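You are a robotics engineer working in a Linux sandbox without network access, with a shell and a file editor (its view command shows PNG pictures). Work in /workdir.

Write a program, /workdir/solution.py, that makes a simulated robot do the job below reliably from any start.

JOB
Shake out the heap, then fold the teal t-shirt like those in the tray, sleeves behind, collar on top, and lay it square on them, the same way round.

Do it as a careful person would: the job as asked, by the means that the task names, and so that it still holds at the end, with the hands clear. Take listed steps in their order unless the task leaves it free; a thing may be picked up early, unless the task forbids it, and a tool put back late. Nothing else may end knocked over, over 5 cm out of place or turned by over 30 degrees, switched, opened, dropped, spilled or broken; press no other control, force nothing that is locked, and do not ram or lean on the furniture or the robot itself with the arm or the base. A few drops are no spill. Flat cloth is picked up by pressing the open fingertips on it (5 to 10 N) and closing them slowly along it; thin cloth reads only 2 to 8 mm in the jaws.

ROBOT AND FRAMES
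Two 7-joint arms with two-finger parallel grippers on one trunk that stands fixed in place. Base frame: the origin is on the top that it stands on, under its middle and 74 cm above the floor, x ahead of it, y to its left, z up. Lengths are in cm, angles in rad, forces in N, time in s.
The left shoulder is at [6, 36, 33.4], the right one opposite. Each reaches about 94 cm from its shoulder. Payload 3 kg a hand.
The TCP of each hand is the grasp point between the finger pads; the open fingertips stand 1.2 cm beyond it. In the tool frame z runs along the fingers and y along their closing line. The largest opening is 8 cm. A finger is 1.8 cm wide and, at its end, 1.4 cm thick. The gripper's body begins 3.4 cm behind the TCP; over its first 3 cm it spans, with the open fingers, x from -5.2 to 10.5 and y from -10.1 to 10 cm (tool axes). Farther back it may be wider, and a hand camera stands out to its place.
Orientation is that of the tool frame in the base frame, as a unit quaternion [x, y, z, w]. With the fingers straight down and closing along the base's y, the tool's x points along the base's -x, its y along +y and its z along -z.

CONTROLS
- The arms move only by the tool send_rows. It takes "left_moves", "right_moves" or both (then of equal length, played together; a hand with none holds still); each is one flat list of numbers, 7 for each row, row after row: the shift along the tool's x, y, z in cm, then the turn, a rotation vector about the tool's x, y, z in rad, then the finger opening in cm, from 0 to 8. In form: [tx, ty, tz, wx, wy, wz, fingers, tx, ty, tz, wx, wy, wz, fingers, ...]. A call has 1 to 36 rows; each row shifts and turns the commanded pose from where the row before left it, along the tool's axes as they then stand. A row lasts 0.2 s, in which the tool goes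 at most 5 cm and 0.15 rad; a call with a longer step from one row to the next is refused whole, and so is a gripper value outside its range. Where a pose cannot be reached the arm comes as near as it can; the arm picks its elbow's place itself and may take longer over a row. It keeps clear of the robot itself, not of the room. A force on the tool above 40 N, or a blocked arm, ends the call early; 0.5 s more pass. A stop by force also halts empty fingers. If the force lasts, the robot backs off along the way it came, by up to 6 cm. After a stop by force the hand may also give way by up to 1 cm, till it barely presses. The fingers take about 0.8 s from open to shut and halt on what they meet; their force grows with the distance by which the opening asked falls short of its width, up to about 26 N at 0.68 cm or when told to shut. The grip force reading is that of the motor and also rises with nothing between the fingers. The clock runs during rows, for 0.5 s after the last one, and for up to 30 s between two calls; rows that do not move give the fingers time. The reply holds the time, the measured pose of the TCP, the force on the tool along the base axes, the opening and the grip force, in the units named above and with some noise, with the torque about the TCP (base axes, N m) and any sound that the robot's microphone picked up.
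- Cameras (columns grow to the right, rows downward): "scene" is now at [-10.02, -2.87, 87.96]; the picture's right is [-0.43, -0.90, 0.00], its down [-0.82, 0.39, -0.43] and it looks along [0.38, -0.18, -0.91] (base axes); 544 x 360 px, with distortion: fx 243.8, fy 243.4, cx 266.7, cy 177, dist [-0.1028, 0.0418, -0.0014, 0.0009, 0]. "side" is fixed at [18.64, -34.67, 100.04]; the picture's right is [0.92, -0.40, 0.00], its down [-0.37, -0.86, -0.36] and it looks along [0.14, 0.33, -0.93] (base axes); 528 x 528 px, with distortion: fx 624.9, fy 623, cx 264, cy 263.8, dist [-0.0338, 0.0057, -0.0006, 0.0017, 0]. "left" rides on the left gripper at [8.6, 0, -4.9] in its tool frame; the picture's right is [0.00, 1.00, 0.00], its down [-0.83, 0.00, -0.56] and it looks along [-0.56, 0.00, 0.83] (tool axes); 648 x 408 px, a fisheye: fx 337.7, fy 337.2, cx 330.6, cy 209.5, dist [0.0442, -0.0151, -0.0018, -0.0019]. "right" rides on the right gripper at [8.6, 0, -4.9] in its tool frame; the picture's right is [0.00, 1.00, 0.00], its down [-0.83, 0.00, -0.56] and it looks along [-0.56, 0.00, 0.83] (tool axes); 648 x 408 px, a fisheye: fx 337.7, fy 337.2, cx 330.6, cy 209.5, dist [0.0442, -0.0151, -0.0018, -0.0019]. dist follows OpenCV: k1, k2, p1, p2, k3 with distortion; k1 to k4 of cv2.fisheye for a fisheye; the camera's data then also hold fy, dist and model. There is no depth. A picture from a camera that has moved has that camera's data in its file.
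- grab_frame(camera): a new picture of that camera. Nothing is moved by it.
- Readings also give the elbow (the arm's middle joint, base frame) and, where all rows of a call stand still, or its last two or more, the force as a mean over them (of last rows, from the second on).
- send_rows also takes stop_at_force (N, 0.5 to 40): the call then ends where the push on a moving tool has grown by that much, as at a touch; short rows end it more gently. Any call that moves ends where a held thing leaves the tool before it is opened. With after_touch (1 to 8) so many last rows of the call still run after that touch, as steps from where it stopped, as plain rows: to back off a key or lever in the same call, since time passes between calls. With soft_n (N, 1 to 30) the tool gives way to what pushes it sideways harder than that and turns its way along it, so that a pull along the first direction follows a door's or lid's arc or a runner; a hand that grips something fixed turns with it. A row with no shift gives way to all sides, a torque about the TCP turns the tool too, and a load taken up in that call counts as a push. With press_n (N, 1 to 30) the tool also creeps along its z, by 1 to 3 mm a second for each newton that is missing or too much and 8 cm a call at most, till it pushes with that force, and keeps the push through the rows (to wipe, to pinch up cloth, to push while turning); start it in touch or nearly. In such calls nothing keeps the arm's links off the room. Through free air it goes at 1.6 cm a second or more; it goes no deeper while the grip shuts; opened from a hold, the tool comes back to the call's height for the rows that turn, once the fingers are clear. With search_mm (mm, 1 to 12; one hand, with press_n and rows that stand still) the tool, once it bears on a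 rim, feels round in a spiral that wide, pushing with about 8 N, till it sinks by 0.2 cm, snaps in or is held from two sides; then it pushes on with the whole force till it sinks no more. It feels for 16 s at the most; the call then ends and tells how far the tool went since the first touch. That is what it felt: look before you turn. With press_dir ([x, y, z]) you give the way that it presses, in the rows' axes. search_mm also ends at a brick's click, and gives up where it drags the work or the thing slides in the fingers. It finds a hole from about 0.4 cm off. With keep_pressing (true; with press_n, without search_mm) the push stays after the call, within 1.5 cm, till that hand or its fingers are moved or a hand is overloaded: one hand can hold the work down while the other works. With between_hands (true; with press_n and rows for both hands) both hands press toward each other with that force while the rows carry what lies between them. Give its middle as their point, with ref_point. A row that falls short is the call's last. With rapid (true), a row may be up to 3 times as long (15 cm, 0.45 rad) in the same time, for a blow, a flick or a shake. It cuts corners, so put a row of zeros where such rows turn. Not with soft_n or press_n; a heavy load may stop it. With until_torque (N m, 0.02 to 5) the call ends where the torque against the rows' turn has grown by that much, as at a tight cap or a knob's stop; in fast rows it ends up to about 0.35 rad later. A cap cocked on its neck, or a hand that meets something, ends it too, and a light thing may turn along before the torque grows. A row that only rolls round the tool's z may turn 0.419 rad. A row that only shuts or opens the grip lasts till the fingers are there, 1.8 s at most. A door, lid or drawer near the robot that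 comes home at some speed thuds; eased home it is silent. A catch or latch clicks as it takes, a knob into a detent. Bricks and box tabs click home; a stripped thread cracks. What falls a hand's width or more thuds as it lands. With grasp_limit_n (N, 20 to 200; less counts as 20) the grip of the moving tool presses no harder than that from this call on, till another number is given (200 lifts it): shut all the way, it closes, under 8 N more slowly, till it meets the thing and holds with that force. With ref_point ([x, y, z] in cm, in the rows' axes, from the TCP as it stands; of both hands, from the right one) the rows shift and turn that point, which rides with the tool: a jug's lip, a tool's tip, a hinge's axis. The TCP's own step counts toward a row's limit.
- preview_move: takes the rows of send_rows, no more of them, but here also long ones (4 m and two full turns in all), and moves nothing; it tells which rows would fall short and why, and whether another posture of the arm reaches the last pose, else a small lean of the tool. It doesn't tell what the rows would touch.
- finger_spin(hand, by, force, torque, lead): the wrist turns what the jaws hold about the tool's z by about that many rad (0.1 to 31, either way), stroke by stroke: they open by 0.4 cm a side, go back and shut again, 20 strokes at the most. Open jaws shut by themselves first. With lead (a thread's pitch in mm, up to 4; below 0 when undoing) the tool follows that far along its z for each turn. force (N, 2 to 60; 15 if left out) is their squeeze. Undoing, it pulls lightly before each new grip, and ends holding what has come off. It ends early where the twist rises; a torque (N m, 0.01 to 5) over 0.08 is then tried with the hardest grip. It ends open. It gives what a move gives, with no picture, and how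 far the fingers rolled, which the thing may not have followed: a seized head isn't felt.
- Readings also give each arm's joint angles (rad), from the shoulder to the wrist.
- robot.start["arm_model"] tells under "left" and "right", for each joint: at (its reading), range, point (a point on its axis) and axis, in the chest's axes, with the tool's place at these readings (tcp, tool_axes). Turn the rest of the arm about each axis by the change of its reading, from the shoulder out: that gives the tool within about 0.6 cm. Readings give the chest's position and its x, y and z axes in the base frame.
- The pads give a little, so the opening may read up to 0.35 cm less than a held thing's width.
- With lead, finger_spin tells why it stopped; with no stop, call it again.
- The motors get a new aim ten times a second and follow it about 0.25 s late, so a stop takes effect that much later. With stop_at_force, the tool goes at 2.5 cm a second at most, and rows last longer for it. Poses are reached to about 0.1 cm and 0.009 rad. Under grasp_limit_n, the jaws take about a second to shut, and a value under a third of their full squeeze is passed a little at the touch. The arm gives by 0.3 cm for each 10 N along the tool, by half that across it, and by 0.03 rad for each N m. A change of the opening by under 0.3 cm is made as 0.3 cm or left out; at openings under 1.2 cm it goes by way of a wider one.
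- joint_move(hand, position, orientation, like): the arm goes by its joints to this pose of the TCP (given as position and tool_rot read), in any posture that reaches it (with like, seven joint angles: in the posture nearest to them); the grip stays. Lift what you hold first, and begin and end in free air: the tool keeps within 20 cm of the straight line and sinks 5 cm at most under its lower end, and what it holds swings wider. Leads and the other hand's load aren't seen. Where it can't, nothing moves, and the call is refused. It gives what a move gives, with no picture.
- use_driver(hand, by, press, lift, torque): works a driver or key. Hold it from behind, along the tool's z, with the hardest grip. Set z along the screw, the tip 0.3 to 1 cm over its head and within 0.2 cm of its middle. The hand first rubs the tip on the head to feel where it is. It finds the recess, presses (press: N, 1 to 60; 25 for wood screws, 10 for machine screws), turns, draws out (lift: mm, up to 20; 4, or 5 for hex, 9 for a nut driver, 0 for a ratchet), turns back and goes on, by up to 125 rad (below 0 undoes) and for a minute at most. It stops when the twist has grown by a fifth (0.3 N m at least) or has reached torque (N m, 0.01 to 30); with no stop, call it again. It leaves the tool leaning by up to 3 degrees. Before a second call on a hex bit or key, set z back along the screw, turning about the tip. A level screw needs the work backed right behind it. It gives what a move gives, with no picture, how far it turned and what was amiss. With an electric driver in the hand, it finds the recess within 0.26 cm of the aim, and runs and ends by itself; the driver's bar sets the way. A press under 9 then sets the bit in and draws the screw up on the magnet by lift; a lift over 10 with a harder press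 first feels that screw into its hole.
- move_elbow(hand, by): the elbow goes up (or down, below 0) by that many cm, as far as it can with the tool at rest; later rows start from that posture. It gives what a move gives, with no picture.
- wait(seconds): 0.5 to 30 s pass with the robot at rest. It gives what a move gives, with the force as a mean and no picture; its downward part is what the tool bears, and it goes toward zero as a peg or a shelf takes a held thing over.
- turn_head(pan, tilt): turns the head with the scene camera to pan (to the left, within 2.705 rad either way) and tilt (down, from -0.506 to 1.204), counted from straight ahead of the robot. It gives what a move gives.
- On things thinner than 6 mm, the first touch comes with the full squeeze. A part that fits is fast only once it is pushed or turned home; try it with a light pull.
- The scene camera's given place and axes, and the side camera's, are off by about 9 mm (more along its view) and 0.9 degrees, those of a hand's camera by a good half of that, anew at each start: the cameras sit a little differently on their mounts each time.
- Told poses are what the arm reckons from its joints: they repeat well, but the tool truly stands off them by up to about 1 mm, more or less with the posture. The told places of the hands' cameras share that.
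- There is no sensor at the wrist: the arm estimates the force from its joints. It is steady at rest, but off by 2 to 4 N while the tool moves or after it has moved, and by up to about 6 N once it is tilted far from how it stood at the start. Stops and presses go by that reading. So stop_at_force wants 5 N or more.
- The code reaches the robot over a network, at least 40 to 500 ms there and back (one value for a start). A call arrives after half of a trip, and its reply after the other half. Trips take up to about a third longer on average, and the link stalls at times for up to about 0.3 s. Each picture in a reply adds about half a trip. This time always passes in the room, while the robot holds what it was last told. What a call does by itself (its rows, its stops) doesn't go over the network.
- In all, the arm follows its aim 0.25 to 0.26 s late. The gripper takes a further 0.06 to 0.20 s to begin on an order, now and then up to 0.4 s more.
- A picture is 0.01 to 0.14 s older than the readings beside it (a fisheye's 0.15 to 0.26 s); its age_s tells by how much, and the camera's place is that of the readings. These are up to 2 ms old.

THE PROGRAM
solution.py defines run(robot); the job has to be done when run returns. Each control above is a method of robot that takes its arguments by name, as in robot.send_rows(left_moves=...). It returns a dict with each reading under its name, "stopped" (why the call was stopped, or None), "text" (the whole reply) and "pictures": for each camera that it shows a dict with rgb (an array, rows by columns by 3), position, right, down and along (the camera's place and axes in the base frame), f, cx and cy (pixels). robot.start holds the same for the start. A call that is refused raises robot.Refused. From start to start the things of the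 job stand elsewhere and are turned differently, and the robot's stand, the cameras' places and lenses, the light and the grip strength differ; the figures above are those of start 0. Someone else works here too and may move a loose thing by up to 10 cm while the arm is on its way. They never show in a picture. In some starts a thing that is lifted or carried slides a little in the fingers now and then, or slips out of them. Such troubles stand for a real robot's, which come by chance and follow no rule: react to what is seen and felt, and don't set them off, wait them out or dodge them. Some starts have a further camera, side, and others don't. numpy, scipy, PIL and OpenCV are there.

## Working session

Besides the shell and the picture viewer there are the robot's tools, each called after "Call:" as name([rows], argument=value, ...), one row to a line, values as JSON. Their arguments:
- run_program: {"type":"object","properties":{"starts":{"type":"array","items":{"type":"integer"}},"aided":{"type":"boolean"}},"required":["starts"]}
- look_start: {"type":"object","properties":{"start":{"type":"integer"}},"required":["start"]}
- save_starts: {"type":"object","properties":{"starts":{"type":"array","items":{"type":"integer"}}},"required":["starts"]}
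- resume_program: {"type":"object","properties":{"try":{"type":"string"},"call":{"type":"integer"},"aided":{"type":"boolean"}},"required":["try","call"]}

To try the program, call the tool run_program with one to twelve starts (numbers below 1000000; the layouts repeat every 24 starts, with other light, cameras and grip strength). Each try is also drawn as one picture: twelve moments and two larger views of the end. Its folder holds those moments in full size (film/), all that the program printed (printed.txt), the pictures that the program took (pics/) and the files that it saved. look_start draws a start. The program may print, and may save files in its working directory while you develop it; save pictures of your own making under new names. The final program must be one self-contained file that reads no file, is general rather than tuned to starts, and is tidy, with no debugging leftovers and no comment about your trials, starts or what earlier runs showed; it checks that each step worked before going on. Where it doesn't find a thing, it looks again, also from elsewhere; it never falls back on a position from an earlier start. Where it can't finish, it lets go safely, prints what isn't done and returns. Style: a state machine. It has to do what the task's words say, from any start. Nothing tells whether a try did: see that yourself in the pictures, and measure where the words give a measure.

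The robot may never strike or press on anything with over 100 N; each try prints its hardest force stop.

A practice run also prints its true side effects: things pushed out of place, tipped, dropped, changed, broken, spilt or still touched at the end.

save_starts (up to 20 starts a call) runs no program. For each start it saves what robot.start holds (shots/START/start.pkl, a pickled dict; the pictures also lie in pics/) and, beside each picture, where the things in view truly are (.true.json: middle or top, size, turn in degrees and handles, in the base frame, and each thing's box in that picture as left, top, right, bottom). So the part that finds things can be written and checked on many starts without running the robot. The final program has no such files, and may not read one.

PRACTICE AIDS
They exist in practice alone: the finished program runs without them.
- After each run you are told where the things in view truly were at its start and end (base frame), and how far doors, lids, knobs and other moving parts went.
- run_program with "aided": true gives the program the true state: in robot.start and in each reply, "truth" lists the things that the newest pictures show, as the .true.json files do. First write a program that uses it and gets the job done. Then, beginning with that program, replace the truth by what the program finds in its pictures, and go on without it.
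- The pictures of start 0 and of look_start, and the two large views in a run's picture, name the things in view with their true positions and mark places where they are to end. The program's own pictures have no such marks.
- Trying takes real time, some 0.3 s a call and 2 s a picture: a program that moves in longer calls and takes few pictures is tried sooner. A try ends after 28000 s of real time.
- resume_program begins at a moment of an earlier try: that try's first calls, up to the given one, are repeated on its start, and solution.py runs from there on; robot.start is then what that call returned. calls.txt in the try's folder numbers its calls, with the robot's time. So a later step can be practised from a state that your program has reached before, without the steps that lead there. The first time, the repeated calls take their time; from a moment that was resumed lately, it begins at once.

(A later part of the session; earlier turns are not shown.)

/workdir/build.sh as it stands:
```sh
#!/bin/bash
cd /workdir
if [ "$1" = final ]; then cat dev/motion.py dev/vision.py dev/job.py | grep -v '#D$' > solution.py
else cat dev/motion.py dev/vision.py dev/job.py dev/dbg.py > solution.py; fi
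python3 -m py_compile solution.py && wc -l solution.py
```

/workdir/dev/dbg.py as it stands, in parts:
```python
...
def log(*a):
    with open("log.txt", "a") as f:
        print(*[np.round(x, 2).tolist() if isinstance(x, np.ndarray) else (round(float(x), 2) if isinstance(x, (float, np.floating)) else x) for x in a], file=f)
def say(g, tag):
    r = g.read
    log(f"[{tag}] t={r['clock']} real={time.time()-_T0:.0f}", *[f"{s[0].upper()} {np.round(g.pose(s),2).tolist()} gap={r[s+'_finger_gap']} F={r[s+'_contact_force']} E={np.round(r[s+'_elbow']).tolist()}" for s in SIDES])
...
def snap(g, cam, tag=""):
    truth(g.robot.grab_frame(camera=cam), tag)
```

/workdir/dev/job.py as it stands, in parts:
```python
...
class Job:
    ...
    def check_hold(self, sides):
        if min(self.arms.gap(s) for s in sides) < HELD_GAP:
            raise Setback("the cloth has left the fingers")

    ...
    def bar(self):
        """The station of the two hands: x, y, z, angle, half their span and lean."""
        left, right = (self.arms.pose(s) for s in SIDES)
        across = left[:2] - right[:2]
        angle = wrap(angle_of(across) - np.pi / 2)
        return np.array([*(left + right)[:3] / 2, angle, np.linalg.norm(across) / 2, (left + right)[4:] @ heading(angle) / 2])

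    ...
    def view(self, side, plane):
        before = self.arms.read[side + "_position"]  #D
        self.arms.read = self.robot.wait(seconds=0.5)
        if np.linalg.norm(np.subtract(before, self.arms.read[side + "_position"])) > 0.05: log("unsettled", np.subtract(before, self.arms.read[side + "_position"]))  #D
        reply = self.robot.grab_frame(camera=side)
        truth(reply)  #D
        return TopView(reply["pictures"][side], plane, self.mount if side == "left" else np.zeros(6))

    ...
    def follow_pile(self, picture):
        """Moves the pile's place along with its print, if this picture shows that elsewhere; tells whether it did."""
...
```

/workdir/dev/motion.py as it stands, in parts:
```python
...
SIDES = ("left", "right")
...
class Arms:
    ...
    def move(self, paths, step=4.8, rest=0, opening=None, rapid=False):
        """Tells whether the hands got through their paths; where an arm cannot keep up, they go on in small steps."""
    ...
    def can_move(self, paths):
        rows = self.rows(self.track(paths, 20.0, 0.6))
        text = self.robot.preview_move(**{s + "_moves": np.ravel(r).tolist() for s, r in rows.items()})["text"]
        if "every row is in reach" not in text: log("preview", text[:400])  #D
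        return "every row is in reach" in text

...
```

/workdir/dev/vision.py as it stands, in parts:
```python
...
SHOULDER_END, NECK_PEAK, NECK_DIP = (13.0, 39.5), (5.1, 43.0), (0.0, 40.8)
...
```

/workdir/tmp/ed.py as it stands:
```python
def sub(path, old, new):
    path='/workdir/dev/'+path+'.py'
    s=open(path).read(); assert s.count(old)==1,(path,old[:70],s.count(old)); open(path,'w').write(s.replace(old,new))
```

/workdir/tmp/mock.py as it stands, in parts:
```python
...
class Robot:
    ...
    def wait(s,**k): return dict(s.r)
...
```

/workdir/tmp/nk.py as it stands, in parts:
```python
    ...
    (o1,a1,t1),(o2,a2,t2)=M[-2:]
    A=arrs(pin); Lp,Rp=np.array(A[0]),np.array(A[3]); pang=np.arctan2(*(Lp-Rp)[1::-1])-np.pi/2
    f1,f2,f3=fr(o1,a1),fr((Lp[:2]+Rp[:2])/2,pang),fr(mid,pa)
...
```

```bash
cd /workdir && sed -i 's/A=arrs(pin)/A=arrs(pin[9:])/' tmp/nk.py && python3 tmp/nk.py 42 44 46
```

```text
042_start24 [0.62, -0.6, -1.38, -0.57, -1.15, -0.43, -12.77, 9.89, 0.74, 0.83, 0.77]
042_start26 [1.03, 0.99, -0.17, -1.72, -2.86, -3.28, -4.75, 9.9, 0.81, 0.8, 0.75]
042_start30 [0.49, 0.59, 0.91, 0.57, 0.57, 0.38, 6.12, 10.16, 0.85, 0.7, 1.26]
042_start31 [1.36, 1.19, 2.03, -2.29, -8.02, -8.09, 18.09, 9.14, 0.93, 0.7, 1.47]
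042_start36 [0.04, 0.45, -0.74, -0.57, -1.15, -0.68, 11.39, 9.78, 0.86, 0.76, 0.08]Traceback (most recent call last):
  File "/workdir/tmp/nk.py", line 18, in <module>
    (o1,a1,t1),(o2,a2,t2)=M[-2:]
    ^^^^^^^^^^^^^^^^^^^^^
ValueError: not enough values to unpack (expected 2, got 0)
```

```bash
cd /workdir && sed -i 's/    (o1,a1,t1),(o2,a2,t2)=M\[-2:\]/    if len(M)<2: continue\n    (o1,a1,t1),(o2,a2,t2)=M[-2:]/' tmp/nk.py && python3 tmp/nk.py 42 44 46
```

```text
042_start24 [0.62, -0.6, -1.38, -0.57, -1.15, -0.43, -12.77, 9.89, 0.74, 0.83, 0.77]
042_start26 [1.03, 0.99, -0.17, -1.72, -2.86, -3.28, -4.75, 9.9, 0.81, 0.8, 0.75]
042_start30 [0.49, 0.59, 0.91, 0.57, 0.57, 0.38, 6.12, 10.16, 0.85, 0.7, 1.26]
042_start31 [1.36, 1.19, 2.03, -2.29, -8.02, -8.09, 18.09, 9.14, 0.93, 0.7, 1.47]
042_start36 [0.04, 0.45, -0.74, -0.57, -1.15, -0.68, 11.39, 9.78, 0.86, 0.76, 0.08]
042_start43 [-0.1, -0.4, -1.78, 2.86, 5.73, 6.04, 3.98, 9.68, 0.85, 0.88, 1.0]
042_start46 [0.3, 0.38, -0.55, 1.72, 1.15, 0.82, -2.49, 9.5, 0.73, 0.76, 1.93]
044_start49 [0.97, 0.2, -0.27, -0.57, -1.15, -0.42, 14.46, 9.3, 0.84, 0.75, 0.14]
044_start51 [0.35, 0.09, -0.23, 1.72, 1.15, 2.07, -12.31, 9.5, 0.75, 0.8, 2.19]
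044_start52 [0.96, 1.68, 2.65, 0.0, 2.86, 1.33, 1.66, 9.64, 0.84, 0.77, -0.6]
044_start53 [0.31, -0.26, 0.03, 0.57, -0.57, -0.21, 3.95, 9.45, 0.86, 0.83, -0.08]
044_start56 [0.03, 0.92, -0.81, 0.0, 6.3, 2.63, 1.23, 10.33, 0.85, 0.88, 2.17]
044_start57 [0.29, 1.73, 1.86, -1.15, 3.44, 0.8, 10.31, 8.95, 0.9, 0.78, 0.44]
044_start62 [0.4, 0.49, -0.44, 0.0, 2.29, 1.38, 6.67, 9.94, 0.76, 0.83, 0.92]
044_start63 [0.33, 1.12, 0.94, -1.15, 4.01, 2.16, 9.57, 9.05, 0.76, 0.64, 1.5]
044_start64 [0.56, 0.83, -1.88, 1.15, 4.58, 2.26, -1.44, 10.05, 0.81, 0.84, 1.51]
044_start66 [1.26, 1.95, 1.38, 1.72, 4.58, 2.78, 8.99, 10.49, 0.91, 0.85, 0.11]
044_start68 [1.22, -16.95, -49.74, 0.57, 3.44, 41.29, 5.13, 9.71, 0.32, 0.4, -3.57]
046_start50 [-0.36, -1.36, -2.11, 1.15, -0.57, 1.11, -4.58, 8.96, 0.78, 0.78, 1.57]
046_start55 [-0.07, -0.22, -1.01, 1.15, 5.16, 3.23, 19.05, 9.95, 0.8, 0.7, 2.47]
046_start59 [0.36, 0.41, -0.23, 1.72, 1.15, 1.21, -6.32, 9.81, 0.8, 0.75, 0.67]
046_start69 [-0.15, -0.07, 0.43, -0.57, 0.57, 0.24, -6.39, 9.61, 0.84, 0.84, 0.67]
046_start71 [0.7, 0.89, -0.24, 0.57, 1.72, 1.3, 14.91, 10.12, 0.89, 0.82, 2.21]
046_start72 [0.83, 1.1, 1.24, -1.72, -2.29, -1.79, -12.63, 10.76, 0.9, 0.78, 0.38]
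046_start75 [0.41, 0.33, -0.42, -0.0, -2.86, -1.94, -11.81, 10.21, 0.74, 0.87, 0.29]
046_start82 [-0.31, -0.34, -3.65, 1.15, 0.0, 1.09, 7.62, 9.0, 0.85, 0.92, 1.41]
046_start92 [0.8, -0.39, -1.45, 0.57, -1.15, -0.39, 5.47, 9.01, 0.81, 0.84, 0.84]
[-0.23  0.99  1.   -0.12 -0.17 -0.96 -0.03  0.02  0.89  0.71  0.7 ]
[ 0.47 -0.19 -2.06  0.25  1.    2.03  2.71  9.7   0.81  0.78  0.83] [0.47 3.37 9.45 1.22 3.14 8.08 9.25 0.48 0.11 0.1  1.16]
```

```bash
cd /workdir && sed -n '/STATE stack/,$p' runs/046_start82/log.txt | cut -c1-330; cat > tmp/nk2.py <<'E'
import sys,re,json,ast,numpy as np,glob
def arrs(l): return [json.loads(x) for x in re.findall(r'\[[^\]\[]*\]',l)]
def fr(o,a):
    ax=np.array([[-np.sin(a),np.cos(a)],[np.cos(a),np.sin(a)]]); return lambda q:ax@(np.array(q[:2])-o)
R=[]
for run in sys.argv[1:]:
  for d in sorted(glob.glob(f'/workdir/runs/{int(run):03d}_*')):
    L=open(d+'/log.txt').read().split('\n')
    if not any(l.startswith('check') for l in L): continue
    i=max(k for k,l in enumerate(L) if l.startswith('[stacked'))
    T=[ast.literal_eval(l[l.index('{'):]) for l in L[:i] if 'TRUTH' in l]; h=T[-1]
    t=[ast.literal_eval(l[l.index('{'):]) for l in L if 'TRUTH' in l][-1]
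    p=[l for l in L if l.startswith('pile')][-1]; mid=np.array(arrs(p)[0]); pa=np.radians(float(p.split(']')[1].split()[0]))
    f=fr(mid,pa); g=lambda q:np.round([*f(q),q[2]],1).tolist()
    print(d[-11:],'hang neck',g(h['neck']),'c',g(h['centre']),'hems',g(h['own_corners'][0]),g(h['own_corners'][1]),'-> neck',g(t['neck']))
E
python3 tmp/nk2.py 44 46
```

```text
[STATE stack] t=246.4 real=1131 L [59.07, 3.44, 15.26, -1.55, -0.3, -0.2] gap=3.49 F=[-0.6, 0.8, 1.7] E=[36.0, 44.0, 44.0] R [59.26, -9.51, 15.31, 1.59, -0.3, 0.15] gap=3.48 F=[-2.3, -1.3, -0.6] E=[23.0, -20.0, 56.0]
  TRUTH  {'centre': [52.4, -3.4, 1.4], 'top_z': 4.1, 'own_corners': [[64.1, -4.9, 0.5], [62.6, -0.3, 0.5], [53.0, -7.0, 1.7], [54.3, 1.1, 1.8]], 'neck': [62.8, -3.5, 0.2], 'lies_open': 0.25}
pile [43.75, 40.34] 7.62 [17.59, 21.73] 369.0 [2.93, 0.28]
unsettled [-0.01, -0.04, -0.04]
  TRUTH  {'centre': [52.4, -3.4, 1.4], 'top_z': 4.1, 'own_corners': [[64.1, -4.9, 0.5], [62.6, -0.3, 0.5], [53.0, -7.0, 1.7], [54.3, 1.1, 1.8]], 'neck': [62.8, -3.5, 0.2], 'lies_open': 0.25}
measure [42.8, -3.53] 0.0 width 18.02 length 21.19 out 0.26
[pinched] t=273.8 real=1217 L [44.72, 3.34, 2.45, -1.56, 0.0, -0.15] gap=0.85 F=[-1.2, -1.8, 5.1] E=[24.0, 23.0, 57.0] R [44.98, -10.34, 2.32, 1.58, 0.0, 0.15] gap=0.92 F=[0.2, 0.7, 5.4] E=[25.0, -27.0, 58.0]
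elbow left 9.19 [-6.31, 37.81, 63.6]
  TRUTH  {'centre': [27.8, 37.9, 21.8], 'top_z': 31.4, 'own_corners': [[28.2, 36.1, 11.1], [27.4, 42.0, 11.9], [28.1, 34.0, 19.6], [26.8, 42.0, 19.2]], 'neck': [26.5, 35.7, 10.5], 'lies_open': 0.08}
follow 0 [0.0, 0.0]
[stacked] t=290.8 real=1408 L [50.25, 48.28, 7.99, -1.43, -0.0, -0.05] gap=0.82 F=[-1.4, -3.6, 3.6] E=[22.0, 38.0, 62.0] R [52.01, 34.46, 8.11, 1.71, 0.23, 0.31] gap=0.85 F=[-1.1, -0.5, 2.1] E=[25.0, -10.0, 39.0]
[STATE check] t=294.5 real=1433 L [51.5, 48.45, 16.77, -1.44, 0.0, -0.0] gap=3.52 F=[0.6, -2.7, 0.8] E=[16.0, 38.0, 64.0] R [53.48, 34.5, 16.7, 1.71, 0.2, 0.35] gap=3.55 F=[-0.3, -0.8, -1.8] E=[25.0, -12.0, 43.0]
  TRUTH  {'centre': [45.7, 40.2, 5.9], 'top_z': 8.4, 'own_corners': [[36.7, 36.0, 5.8], [37.7, 42.7, 6.3], [44.0, 35.7, 7.0], [42.0, 44.0, 5.6]], 'neck': [35.1, 35.5, 5.3], 'lies_open': 0.27}
unsettled [0.04, 0.07, 0.02]
  TRUTH  {'centre': [45.7, 40.2, 5.9], 'top_z': 8.4, 'own_corners': [[36.7, 36.0, 5.8], [37.7, 42.7, 6.3], [44.0, 35.7, 7.0], [42.0, 44.0, 5.6]], 'neck': [35.1, 35.5, 5.3], 'lies_open': 0.27}
check [-10.19, -11.01] [9.21, 11.95] 390.64 21.64 print -1.22 -0.22 3.37 overhang 1.39
[STATE withdraw] t=309.5 real=1449 L [46.08, 22.46, 16.0, 1.03, -0.04, 0.3] gap=3.52 F=[-0.1, -1.9, 1.3] E=[14.0, 33.0, 65.0] R [41.02, -76.02, 27.98, 0.2, -0.0, 0.0] gap=3.55 F=[0.2, -0.5, -1.9] E=[12.0, -42.0, 65.0]
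044_start49 hang neck [1.4, -17.6, 9.8] c [0.3, -15.7, 21.4] hems [-2.8, -14.7, 9.8] [4.6, -15.6, 10.8] -> neck [-0.3, -9.3, 4.8]
044_start51 hang neck [0.2, -16.9, 9.1] c [0.1, -15.3, 21.4] hems [-4.5, -14.3, 11.1] [7.1, -14.6, 13.4] -> neck [-0.2, -10.5, 4.7]
044_start52 hang neck [3.2, -16.3, 10.6] c [0.7, -15.1, 21.5] hems [-2.9, -14.5, 10.4] [5.7, -14.4, 10.6] -> neck [2.7, -8.6, 4.8]
044_start53 hang neck [0.3, -16.7, 9.6] c [-0.3, -15.6, 21.4] hems [-4.4, -14.2, 11.2] [4.0, -14.9, 11.0] -> neck [0.0, -10.1, 4.7]
044_start56 hang neck [0.3, -16.4, 8.9] c [0.2, -15.4, 21.3] hems [-4.9, -14.6, 10.9] [4.3, -14.8, 12.5] -> neck [-0.8, -11.5, 4.7]
044_start57 hang neck [2.7, -18.2, 9.7] c [1.1, -16.1, 21.3] hems [-3.2, -14.9, 9.9] [4.8, -16.3, 11.2] -> neck [1.9, -10.2, 4.7]
044_start62 hang neck [0.1, -16.1, 9.2] c [0.5, -15.2, 21.2] hems [-4.0, -14.4, 11.2] [7.0, -13.2, 12.0] -> neck [-0.4, -10.1, 4.7]
044_start63 hang neck [1.6, -16.1, 9.2] c [0.5, -15.1, 21.2] hems [-3.8, -14.2, 10.0] [4.5, -14.4, 11.8] -> neck [0.9, -9.8, 4.7]
044_start64 hang neck [-1.0, -15.9, 10.0] c [0.1, -15.1, 21.7] hems [-4.6, -14.7, 11.5] [5.1, -14.3, 11.9] -> neck [-1.9, -9.1, 4.8]
044_start66 hang neck [2.7, -16.2, 9.4] c [0.4, -15.4, 21.1] hems [-4.8, -14.8, 11.1] [4.0, -14.4, 11.3] -> neck [1.4, -9.8, 4.7]Traceback (most recent call last):
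  File "/workdir/tmp/nk2.py", line 10, in <module>
    i=max(k for k,l in enumerate(L) if l.startswith('[stacked'))
ValueError: max() iterable argument is empty
```

```bash
cd /workdir && cat tmp/stage.py tmp/insp.py; for s in 116 61 65; do echo == $s; awk '/STATE fold_hem/{f=1} f' runs/046_start$s/log.txt | grep -E "^tail|pinched|TRUTH|STATE (hang|take_end)" | sed -e 's/real=[0-9]*//; s/F=\[[^]]*\]//g; s/E=\[[^]]*\]//g' | cut -c1-200 | grep -B1 -E "^tail" | grep -v '^--' ; done
```

```text
import sys,glob
from geo import *
def gam(im):
    g=np.log(0.5)/np.log(np.clip(np.median(im[im>0])/255,0.1,0.9)); return (255*(im/255.)**min(g,1)).astype(np.uint8)
def tile(f,tag='',res=5.4,box=(12,68,-40,35)):
    c=load(f); o=gam(ortho(c,0.3,*box,res)); cv2.putText(o,tag,(4,16),0,.55,(255,255,0),2); return o
def sheet(ims,cols=4,out='/workdir/tmp/o.png'):
    ims=list(ims)
    while len(ims)%cols: ims.append(np.zeros_like(ims[0]))
    save(out,np.vstack([np.hstack(ims[i:i+cols]) for i in range(0,len(ims),cols)]))
def pics(run,start,cam): return [f for f in sorted(glob.glob(f'/workdir/runs/{run:03d}_start{start}/pics/*_{cam}.png')) if '/000_' not in f]
def lib(*names):
    G={}
    exec('\n'.join(open(f'/workdir/dev/{n}.py').read() for n in names),G); return G
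class Draw:
    def __init__(s,view,box=(8,72,-42,40),k=1.0):
        s.k=k; s.box=box; r=np.clip(view.rgb*130,0,255).astype(np.uint8); r[view.unseen]//=2
        a=[int((box[0]-4)*5),int((box[1]-4)*5),int((box[2]+56)*5),int((box[3]+56)*5)]
        s.im=cv2.resize(np.ascontiguousarray(r[a[0]:a[1],a[2]:a[3]][::-1,::-1]),None,fx=k,fy=k,interpolation=cv2.INTER_CUBIC)
    def px(s,p): return (int(round(((s.box[3]-p[1])*5-.5)*s.k-.5)),int(round(((s.box[1]-p[0])*5-.5)*s.k-.5)))
    def dots(s,P,c,r=1):
        for p in np.atleast_2d(P): cv2.circle(s.im,s.px(p),r,c,-1 if r<3 else 1)
    def text(s,t,row=0): cv2.putText(s.im,t,(3,14+15*row),0,.45,(255,255,0),1,cv2.LINE_AA)
import sys,re
from stage import *
# insp.py RUN starts... : top views taken from high up, one row per start
run=int(sys.argv[1]); starts=[a for a in sys.argv[2:] if '=' not in a]; opt=dict(a.split('=') for a in sys.argv[2:] if '=' in a)
n=int(opt.get('n',6)); res=float(opt.get('res',4.0)); skip=int(opt.get('skip',0))
rows=[]
for s in starts:
    ims=[]
    for f in pics(run,s,'left'):
        c=load(f)
        if c['position'][2]>58.5 and c['position'][1]<10 and int(f.split('/')[-1][:3])>38:
            ims.append(tile(f,f"{s}:{f.split('/')[-1][:3]}",res,(12,70,-36,30)))
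    ims=ims[skip:skip+n]
    while len(ims)<n: ims.append(np.zeros((int(58*res),int(66*res),3),np.uint8))
    rows+=ims
sheet(rows,int(opt.get('c',n)))
== 116
  TRUTH  {'centre': [44.3, -1.4, 2.1], 'top_z': 10.1, 'own_corners': [[42.0, 17.3, 9.2], [36.6, 2.5, 0.2], [39.9, -16.2, 1.0], [42.8, -3.3, 0.1]], 'neck': [44.1, -18.5, 1.5], 'lies_open': 0.3}
tail [42.19, -21.24] [0.38, 0.92]
  TRUTH  {'centre': [41.8, 8.6, 3.1], 'top_z': 11.1, 'own_corners': [[38.5, -5.4, 0.2], [39.3, -9.1, 0.3], [43.8, 15.3, 5.2], [49.9, 6.8, 0.1]], 'neck': [45.1, 17.0, 11.1], 'lies_open': 0.25}
tail [38.93, -9.95] [0.12, 0.99]
  TRUTH  {'centre': [43.7, 4.7, 3.1], 'top_z': 10.7, 'own_corners': [[42.0, 16.2, 6.7], [44.0, 14.5, 9.5], [38.7, -1.9, 2.3], [45.9, -11.0, 0.4]], 'neck': [41.9, -6.7, 0.2], 'lies_open': 0.22}
tail [38.04, -12.75] [0.29, 0.96]
  TRUTH  {'centre': [42.9, 6.7, 2.6], 'top_z': 11.7, 'own_corners': [[43.5, -0.2, 0.1], [49.7, -10.7, 1.2], [40.1, -3.5, 2.8], [44.5, 7.9, 4.1]], 'neck': [42.9, 17.6, 6.8], 'lies_open': 0.3}
tail [35.8, -10.31] [0.54, 0.84]
  TRUTH  {'centre': [41.9, 3.2, 2.9], 'top_z': 10.5, 'own_corners': [[48.0, 13.6, 0.5], [48.1, 10.8, 3.4], [48.8, -1.7, 1.2], [39.4, -13.6, 0.1]], 'neck': [43.5, -3.1, 0.1], 'lies_open': 0.26}
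tail [39.9, -14.74] [-0.1, 1.0]
== 61
  TRUTH  {'centre': [44.3, -4.9, 2.3], 'top_z': 10.2, 'own_corners': [[46.3, 9.2, 0.1], [42.6, 14.8, 7.7], [51.1, -15.3, 1.1], [35.9, -21.8, 0.6]], 'neck': [50.7, -14.0, 0.2], 'lies_open': 0.38}
tail [41.64, -24.6] [0.03, 1.0]
  TRUTH  {'centre': [44.0, -5.1, 2.7], 'top_z': 11.6, 'own_corners': [[42.8, 7.2, 0.2], [43.1, 15.7, 8.0], [52.0, -12.2, 0.6], [43.8, -21.0, 0.2]], 'neck': [46.5, -15.5, 0.2], 'lies_open': 0.33}
tail [36.96, -24.39] [0.49, 0.87]
  TRUTH  {'centre': [43.7, -3.8, 2.7], 'top_z': 12.0, 'own_corners': [[44.2, 7.0, 0.2], [43.3, 15.5, 8.3], [52.1, -11.4, 0.9], [37.9, -17.8, 0.1]], 'neck': [48.0, -12.4, 0.2], 'lies_open': 0.35}
tail [38.7, -23.59] [0.23, 0.97]
== 65
  TRUTH  {'centre': [44.3, -2.2, 2.2], 'top_z': 10.5, 'own_corners': [[40.7, 16.0, 7.6], [44.3, -2.6, 5.6], [48.1, -11.6, 0.6], [41.5, -5.0, 0.1]], 'neck': [47.8, -19.1, 0.2], 'lies_open': 0.32}
tail [44.02, -21.91] [-0.23, 0.97]
  TRUTH  {'centre': [43.9, 6.3, 2.6], 'top_z': 10.7, 'own_corners': [[48.3, -10.6, 0.2], [45.1, 2.2, 0.2], [42.6, 5.1, 4.3], [47.1, -2.2, 4.5]], 'neck': [43.6, 16.2, 7.5], 'lies_open': 0.24}
tail [51.71, -11.15] [-0.26, 0.97]
  TRUTH  {'centre': [42.7, 2.2, 2.0], 'top_z': 11.4, 'own_corners': [[44.1, 15.1, 7.0], [47.7, -2.4, 3.3], [40.5, -18.3, 0.6], [31.2, -0.6, 0.3]], 'neck': [47.1, -9.1, 0.8], 'lies_open': 0.34}
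tail [41.28, -17.98] [0.48, 0.88]
  TRUTH  {'centre': [43.4, -1.4, 2.3], 'top_z': 10.3, 'own_corners': [[42.8, -25.0, 1.1], [46.4, -5.9, 0.6], [44.1, 13.3, 9.3], [48.5, -14.0, 0.1]], 'neck': [52.3, 3.6, 1.0], 'lies_open': 0.39}
tail [43.29, -25.09] [0.01, 1.0]
  TRUTH  {'centre': [42.0, -2.4, 2.1], 'top_z': 11.3, 'own_corners': [[43.8, 14.3, 9.2], [48.4, 6.1, 0.5], [38.1, -19.6, 0.1], [46.1, -9.3, 1.0]], 'neck': [47.3, -13.0, 0.2], 'lies_open': 0.33}
tail [38.16, -23.17] [0.15, 0.99]
```

```bash
cd /workdir && cp dev/job.py old/job_046.py && cp dev/motion.py old/motion_046.py && cat tmp/ed.py && cd tmp && python3 - <<'E'
from ed import sub
sub('motion','''    def can_move(self, paths):
        rows''','''    def can_move(self, paths):
        """Asks the preview, which takes the other arm as standing still even where both move."""
        rows''')
sub('motion','''        return "every row is in reach" in text
''','''        return "every row is in reach" in text or (len(paths) == 2 and "meet the other arm" in text)
''')
sub('job','''        """Puts the lane as near the middle as leaves the fingers room beside the tray."""''',
'''        """Puts the lane a little to the right, where both wrists stay well bent and the fingers have room beside the tray."""''')
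sub('job','np.arange(-2.0, -14.0, -0.5)','np.arange(-8.0, -14.0, -0.5)')
sub('job','abs(width - self.pile_size[0] - 1.5) > 2.3 or abs(length - NECK_PEAK[1]) > 3','abs(width - self.pile_size[0] - 0.7) > 3.0 or abs(length - NECK_PEAK[1]) > 3')
sub('job','abs(width - self.pile_size[0] - 1.5) > 2.5 or abs(length','abs(width - self.pile_size[0] - 1.3) > 3.0 or abs(length')
sub('job','half, inset = width / 2 - 2.0, 2.2','half, inset = width / 2 - 1.9, 2.2')
sub('job','''        self.check_hold(SIDES)
        for station in np.linspace(self.bar(), self.over_pile''','''        self.check_hold(SIDES)
        self.arms.read = self.robot.wait(seconds=1.0); say(self.arms, "lifted"); snap(self, "left", "lifted"); snap(self, "right"); self.robot.turn_head(pan=0.0, tilt=0.9); snap(self, "scene")  #D
        for station in np.linspace(self.bar(), self.over_pile''')
sub('job','''        if self.follow_pile(self.view("left", self.pile_top).picture):
''','''        say(self.arms, "over"); self.view("right", 0.0)  #D
        if self.follow_pile(self.view("left", self.pile_top).picture):
''')
E
cd /workdir && ./build.sh && cd tmp && python3 mock.py 2>&1 | tail -5
```

```text
def sub(path, old, new):
    path='/workdir/dev/'+path+'.py'
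    s=open(path).read(); assert s.count(old)==1,(path,old[:70],s.count(old)); open(path,'w').write(s.replace(old,new))
1108 solution.py
         ~~~~~~~~^^^^^^^^^
  File "<string>", line 1091, in run
  File "<string>", line 1073, in step
  File "<string>", line 1010, in stack
AttributeError: 'Robot' object has no attribute 'turn_head'
```

Call:
run_program(starts=[116,61,65,82,52,73,77,74,48,54,60,70], aided=true)

```text
start 116: the program ran to its end; ended at 329 s after 167 calls; force stops 2, the hardest at 40 N; side effects: none; picture: runs/048_start116/film.png
truly, at the start (base frame, cm): teal t-shirt middle [24.4, -27.0, 3.2], its own corners (two of the hem, then the upper outer ends) [[31.9, -29.8, 0.1], [24.9, -27.6, 0.1], [23.9, -16.0, 0.1], [26.3, -36.3, 0.1]], the middle of its top edge [17.7, -21.5, 0.5], 20% lying open
truly, at the end (base frame, cm): teal t-shirt middle [40.0, 40.6, 5.9], its own corners (two of the hem, then the upper outer ends) [[31.0, 35.8, 5.6], [30.7, 48.5, 5.1], [38.7, 34.7, 6.7], [37.0, 45.0, 5.4]], the middle of its top edge [28.9, 40.6, 4.7], 26% lying open; folded teal t-shirt middle [38.5, 40.7, 3.5], turned 96.0 degrees; folded teal t-shirt middle [37.4, 39.9, 1.4], turned 93.0 degrees; t-shirt tray middle [38.1, 40.2, 1.2], turned 94.0 degrees

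start 61: the program ran to its end; ended at 321 s after 162 calls; force stops 2, the hardest at 40 N; side effects: none; picture: runs/048_start61/film.png
truly, at the start (base frame, cm): teal t-shirt middle [31.6, -21.0, 3.2], its own corners (two of the hem, then the upper outer ends) [[39.0, -17.9, 0.1], [32.4, -21.1, 0.1], [23.7, -13.3, 0.1], [39.4, -26.4, 0.1]], the middle of its top edge [23.0, -21.6, 0.5], 21% lying open
truly, at the end (base frame, cm): teal t-shirt middle [48.1, 39.2, 5.9], its own corners (two of the hem, then the upper outer ends) [[39.4, 33.8, 5.6], [37.4, 42.7, 5.0], [46.0, 34.5, 6.7], [44.7, 43.1, 5.4]], the middle of its top edge [37.8, 35.5, 4.7], 26% lying open; folded teal t-shirt middle [45.7, 40.0, 3.5], turned 93.0 degrees; folded teal t-shirt middle [44.6, 39.4, 1.4], turned 90.0 degrees; t-shirt tray middle [45.2, 39.5, 1.2], turned 92.0 degrees

start 65: the program ran to its end; ended at 379 s after 175 calls; force stops 5, the hardest at 40 N; side effects: none; picture: runs/048_start65/film.png
truly, at the start (base frame, cm): teal t-shirt middle [35.2, -27.6, 3.2], its own corners (two of the hem, then the upper outer ends) [[42.9, -25.7, 0.1], [35.9, -27.8, 0.1], [28.5, -18.8, 0.1], [42.0, -34.1, 0.1]], the middle of its top edge [26.5, -26.9, 0.5], 21% lying open
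truly, at the end (base frame, cm): teal t-shirt middle [48.4, 35.7, 6.0], its own corners (two of the hem, then the upper outer ends) [[39.8, 31.0, 5.9], [40.1, 37.1, 6.0], [47.0, 29.8, 6.8], [45.5, 38.8, 5.6]], the middle of its top edge [37.6, 33.3, 4.7], 24% lying open; folded teal t-shirt middle [46.8, 35.9, 3.5], turned 98.0 degrees; folded teal t-shirt middle [45.7, 34.9, 1.4], turned 96.0 degrees; t-shirt tray middle [46.4, 35.4, 1.2], turned 97.0 degrees

start 82: the program ran to its end; ended at 313 s after 160 calls; force stops 0; side effects: none; picture: runs/048_start82/film.png
truly, at the start (base frame, cm): teal t-shirt middle [29.0, -28.7, 3.2], its own corners (two of the hem, then the upper outer ends) [[36.7, -30.7, 0.1], [29.6, -29.2, 0.1], [27.3, -17.8, 0.1], [32.0, -37.7, 0.1]], the middle of its top edge [21.7, -24.0, 0.5], 20% lying open
truly, at the end (base frame, cm): teal t-shirt middle [46.1, 40.6, 6.0], its own corners (two of the hem, then the upper outer ends) [[35.7, 35.4, 5.3], [36.1, 43.2, 5.6], [43.8, 36.6, 5.8], [42.7, 45.8, 5.7]], the middle of its top edge [35.3, 38.7, 5.4], 25% lying open; folded teal t-shirt middle [43.8, 40.3, 3.5], turned 97.0 degrees; folded teal t-shirt middle [42.7, 39.4, 1.4], turned 95.0 degrees; t-shirt tray middle [43.4, 39.8, 1.2], turned 96.0 degrees

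start 52: the program ran to its end; ended at 304 s after 167 calls; force stops 2, the hardest at 40 N; side effects: none; picture: runs/048_start52/film.png
truly, at the start (base frame, cm): teal t-shirt middle [35.5, -21.8, 3.2], its own corners (two of the hem, then the upper outer ends) [[43.4, -21.2, 0.1], [36.2, -22.2, 0.1], [30.3, -12.1, 0.1], [41.2, -29.4, 0.1]], the middle of its top edge [27.1, -19.8, 0.5], 20% lying open
truly, at the end (base frame, cm): teal t-shirt middle [51.9, 41.6, 5.9], its own corners (two of the hem, then the upper outer ends) [[43.4, 36.8, 5.8], [42.4, 46.6, 5.1], [48.9, 36.8, 6.7], [48.2, 44.3, 5.5]], the middle of its top edge [40.3, 39.3, 4.7], 29% lying open; folded teal t-shirt middle [50.2, 41.4, 3.5], turned 91.0 degrees; folded teal t-shirt middle [49.2, 41.0, 1.4], turned 88.0 degrees; t-shirt tray middle [49.7, 40.9, 1.2], turned 90.0 degrees

start 73: the program ran to its end; ended at 334 s after 159 calls; force stops 0; side effects: none; picture: runs/048_start73/film.png
truly, at the start (base frame, cm): teal t-shirt middle [21.2, -19.4, 3.2], its own corners (two of the hem, then the upper outer ends) [[29.1, -18.9, 0.1], [21.9, -19.8, 0.1], [16.2, -9.6, 0.1], [26.8, -27.1, 0.1]], the middle of its top edge [12.8, -17.2, 0.5], 21% lying open
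truly, at the end (base frame, cm): teal t-shirt middle [46.1, 39.2, 5.9], its own corners (two of the hem, then the upper outer ends) [[38.3, 31.7, 5.5], [37.2, 40.6, 5.3], [44.9, 33.3, 6.1], [42.7, 42.4, 5.5]], the middle of its top edge [34.8, 36.1, 4.7], 27% lying open; folded teal t-shirt middle [44.3, 39.1, 3.5], turned 104.0 degrees; folded teal t-shirt middle [43.3, 37.8, 1.4], turned 102.0 degrees; t-shirt tray middle [43.9, 38.5, 1.2], turned 103.0 degrees

start 77: the program ran to its end; ended at 300 s after 161 calls; force stops 1, the hardest at 40 N; side effects: none; picture: runs/048_start77/film.png
truly, at the start (base frame, cm): teal t-shirt middle [27.4, -26.2, 3.2], its own corners (two of the hem, then the upper outer ends) [[35.3, -26.9, 0.1], [28.0, -26.6, 0.1], [23.9, -15.7, 0.1], [31.7, -34.6, 0.1]], the middle of its top edge [19.4, -22.7, 0.5], 20% lying open
truly, at the end (base frame, cm): teal t-shirt middle [42.7, 39.4, 6.0], its own corners (two of the hem, then the upper outer ends) [[33.3, 33.9, 5.2], [32.9, 44.4, 4.9], [41.4, 33.6, 6.8], [40.7, 44.2, 5.5]], the middle of its top edge [31.6, 38.0, 4.7], 26% lying open; folded teal t-shirt middle [41.0, 39.7, 3.5], turned 94.0 degrees; folded teal t-shirt middle [39.8, 39.1, 1.4], turned 91.0 degrees; t-shirt tray middle [40.5, 39.2, 1.2], turned 92.0 degrees

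start 74: the program ran to its end; ended at 373 s after 189 calls; force stops 0; side effects: none; picture: runs/048_start74/film.png
truly, at the start (base frame, cm): teal t-shirt middle [33.4, -32.6, 3.2], its own corners (two of the hem, then the upper outer ends) [[40.8, -35.4, 0.1], [33.8, -33.2, 0.1], [32.8, -21.6, 0.1], [35.3, -41.9, 0.1]], the middle of its top edge [26.6, -27.2, 0.5], 21% lying open
truly, at the end (base frame, cm): teal t-shirt middle [48.6, 34.6, 5.9], its own corners (two of the hem, then the upper outer ends) [[38.8, 31.3, 5.1], [40.2, 40.4, 5.1], [47.5, 30.3, 5.8], [47.6, 37.7, 5.8]], the middle of its top edge [36.9, 33.8, 4.7], 27% lying open; folded teal t-shirt middle [47.0, 35.5, 3.5], turned 85.0 degrees; folded teal t-shirt middle [46.0, 35.7, 1.4], turned 82.0 degrees; t-shirt tray middle [46.4, 35.1, 1.2], turned 84.0 degrees

start 48: the program ran to its end; ended at 374 s after 160 calls; force stops 0; side effects: none; picture: runs/048_start48/film.png
truly, at the start (base frame, cm): teal t-shirt middle [24.9, -18.8, 3.2], its own corners (two of the hem, then the upper outer ends) [[32.8, -19.4, 0.1], [25.5, -19.2, 0.1], [21.3, -8.3, 0.1], [29.2, -27.2, 0.1]], the middle of its top edge [16.9, -15.4, 0.5], 21% lying open
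truly, at the end (base frame, cm): teal t-shirt middle [41.7, 39.2, 5.9], its own corners (two of the hem, then the upper outer ends) [[33.6, 36.4, 4.9], [35.1, 45.5, 4.9], [35.3, 36.7, 6.4], [38.6, 44.0, 6.7]], the middle of its top edge [29.7, 42.5, 4.7], 29% lying open; folded teal t-shirt middle [40.9, 39.8, 3.5], turned 77.0 degrees; folded teal t-shirt middle [39.9, 39.9, 1.4], turned 75.0 degrees; t-shirt tray middle [40.3, 39.4, 1.2], turned 76.0 degrees

start 54: the program ran to its end; ended at 456 s after 270 calls; force stops 0; side effects: none; picture: runs/048_start54/film.png
truly, at the start (base frame, cm): teal t-shirt middle [33.2, -32.2, 3.2], its own corners (two of the hem, then the upper outer ends) [[40.8, -29.9, 0.1], [34.0, -32.4, 0.1], [26.1, -23.8, 0.1], [40.4, -38.3, 0.1]], the middle of its top edge [24.5, -31.9, 0.5], 20% lying open
truly, at the end (base frame, cm): teal t-shirt middle [47.7, 35.6, 5.8], its own corners (two of the hem, then the upper outer ends) [[40.0, 28.8, 5.0], [39.0, 42.6, 5.0], [43.5, 31.1, 6.4], [43.6, 37.5, 5.4]], the middle of its top edge [36.1, 33.8, 3.8], 31% lying open; folded teal t-shirt middle [47.6, 35.8, 3.5], turned 96.0 degrees; folded teal t-shirt middle [46.5, 35.0, 1.4], turned 93.0 degrees; t-shirt tray middle [47.2, 35.3, 1.2], turned 95.0 degrees
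Not done: the shirt does not lie folded on the pile (the pinch caught no cloth).

start 60: the program ran to its end; ended at 322 s after 166 calls; force stops 0; side effects: none; picture: runs/048_start60/film.png
truly, at the start (base frame, cm): teal t-shirt middle [23.7, -21.4, 3.2], its own corners (two of the hem, then the upper outer ends) [[31.4, -19.3, 0.1], [24.4, -21.6, 0.1], [16.9, -12.7, 0.1], [30.6, -27.8, 0.1]], the middle of its top edge [15.0, -20.8, 0.5], 21% lying open
truly, at the end (base frame, cm): teal t-shirt middle [49.8, 41.1, 5.9], its own corners (two of the hem, then the upper outer ends) [[43.4, 32.2, 5.8], [39.6, 45.1, 4.9], [47.0, 36.3, 6.4], [45.5, 41.7, 5.2]], the middle of its top edge [39.1, 36.8, 4.7], 29% lying open; folded teal t-shirt middle [47.8, 41.5, 3.5], turned 102.0 degrees; folded teal t-shirt middle [46.8, 40.3, 1.4], turned 99.0 degrees; t-shirt tray middle [47.4, 41.0, 1.2], turned 100.0 degrees

start 70: the program ran to its end; ended at 300 s after 164 calls; force stops 0; side effects: none; picture: runs/048_start70/film.png
truly, at the start (base frame, cm): teal t-shirt middle [34.1, -31.0, 3.2], its own corners (two of the hem, then the upper outer ends) [[41.9, -29.4, 0.1], [34.9, -31.2, 0.1], [27.9, -21.9, 0.1], [40.6, -37.8, 0.1]], the middle of its top edge [25.5, -29.9, 0.5], 20% lying open
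truly, at the end (base frame, cm): teal t-shirt middle [51.1, 35.1, 5.8], its own corners (two of the hem, then the upper outer ends) [[42.4, 29.8, 5.3], [43.3, 41.5, 5.0], [47.4, 32.0, 6.3], [47.6, 38.8, 5.5]], the middle of its top edge [39.1, 36.2, 4.7], 29% lying open; folded teal t-shirt middle [49.7, 35.2, 3.5], turned 87.0 degrees; folded teal t-shirt middle [48.7, 35.2, 1.4], turned 85.0 degrees; t-shirt tray middle [49.1, 34.8, 1.2], turned 86.0 degrees
```

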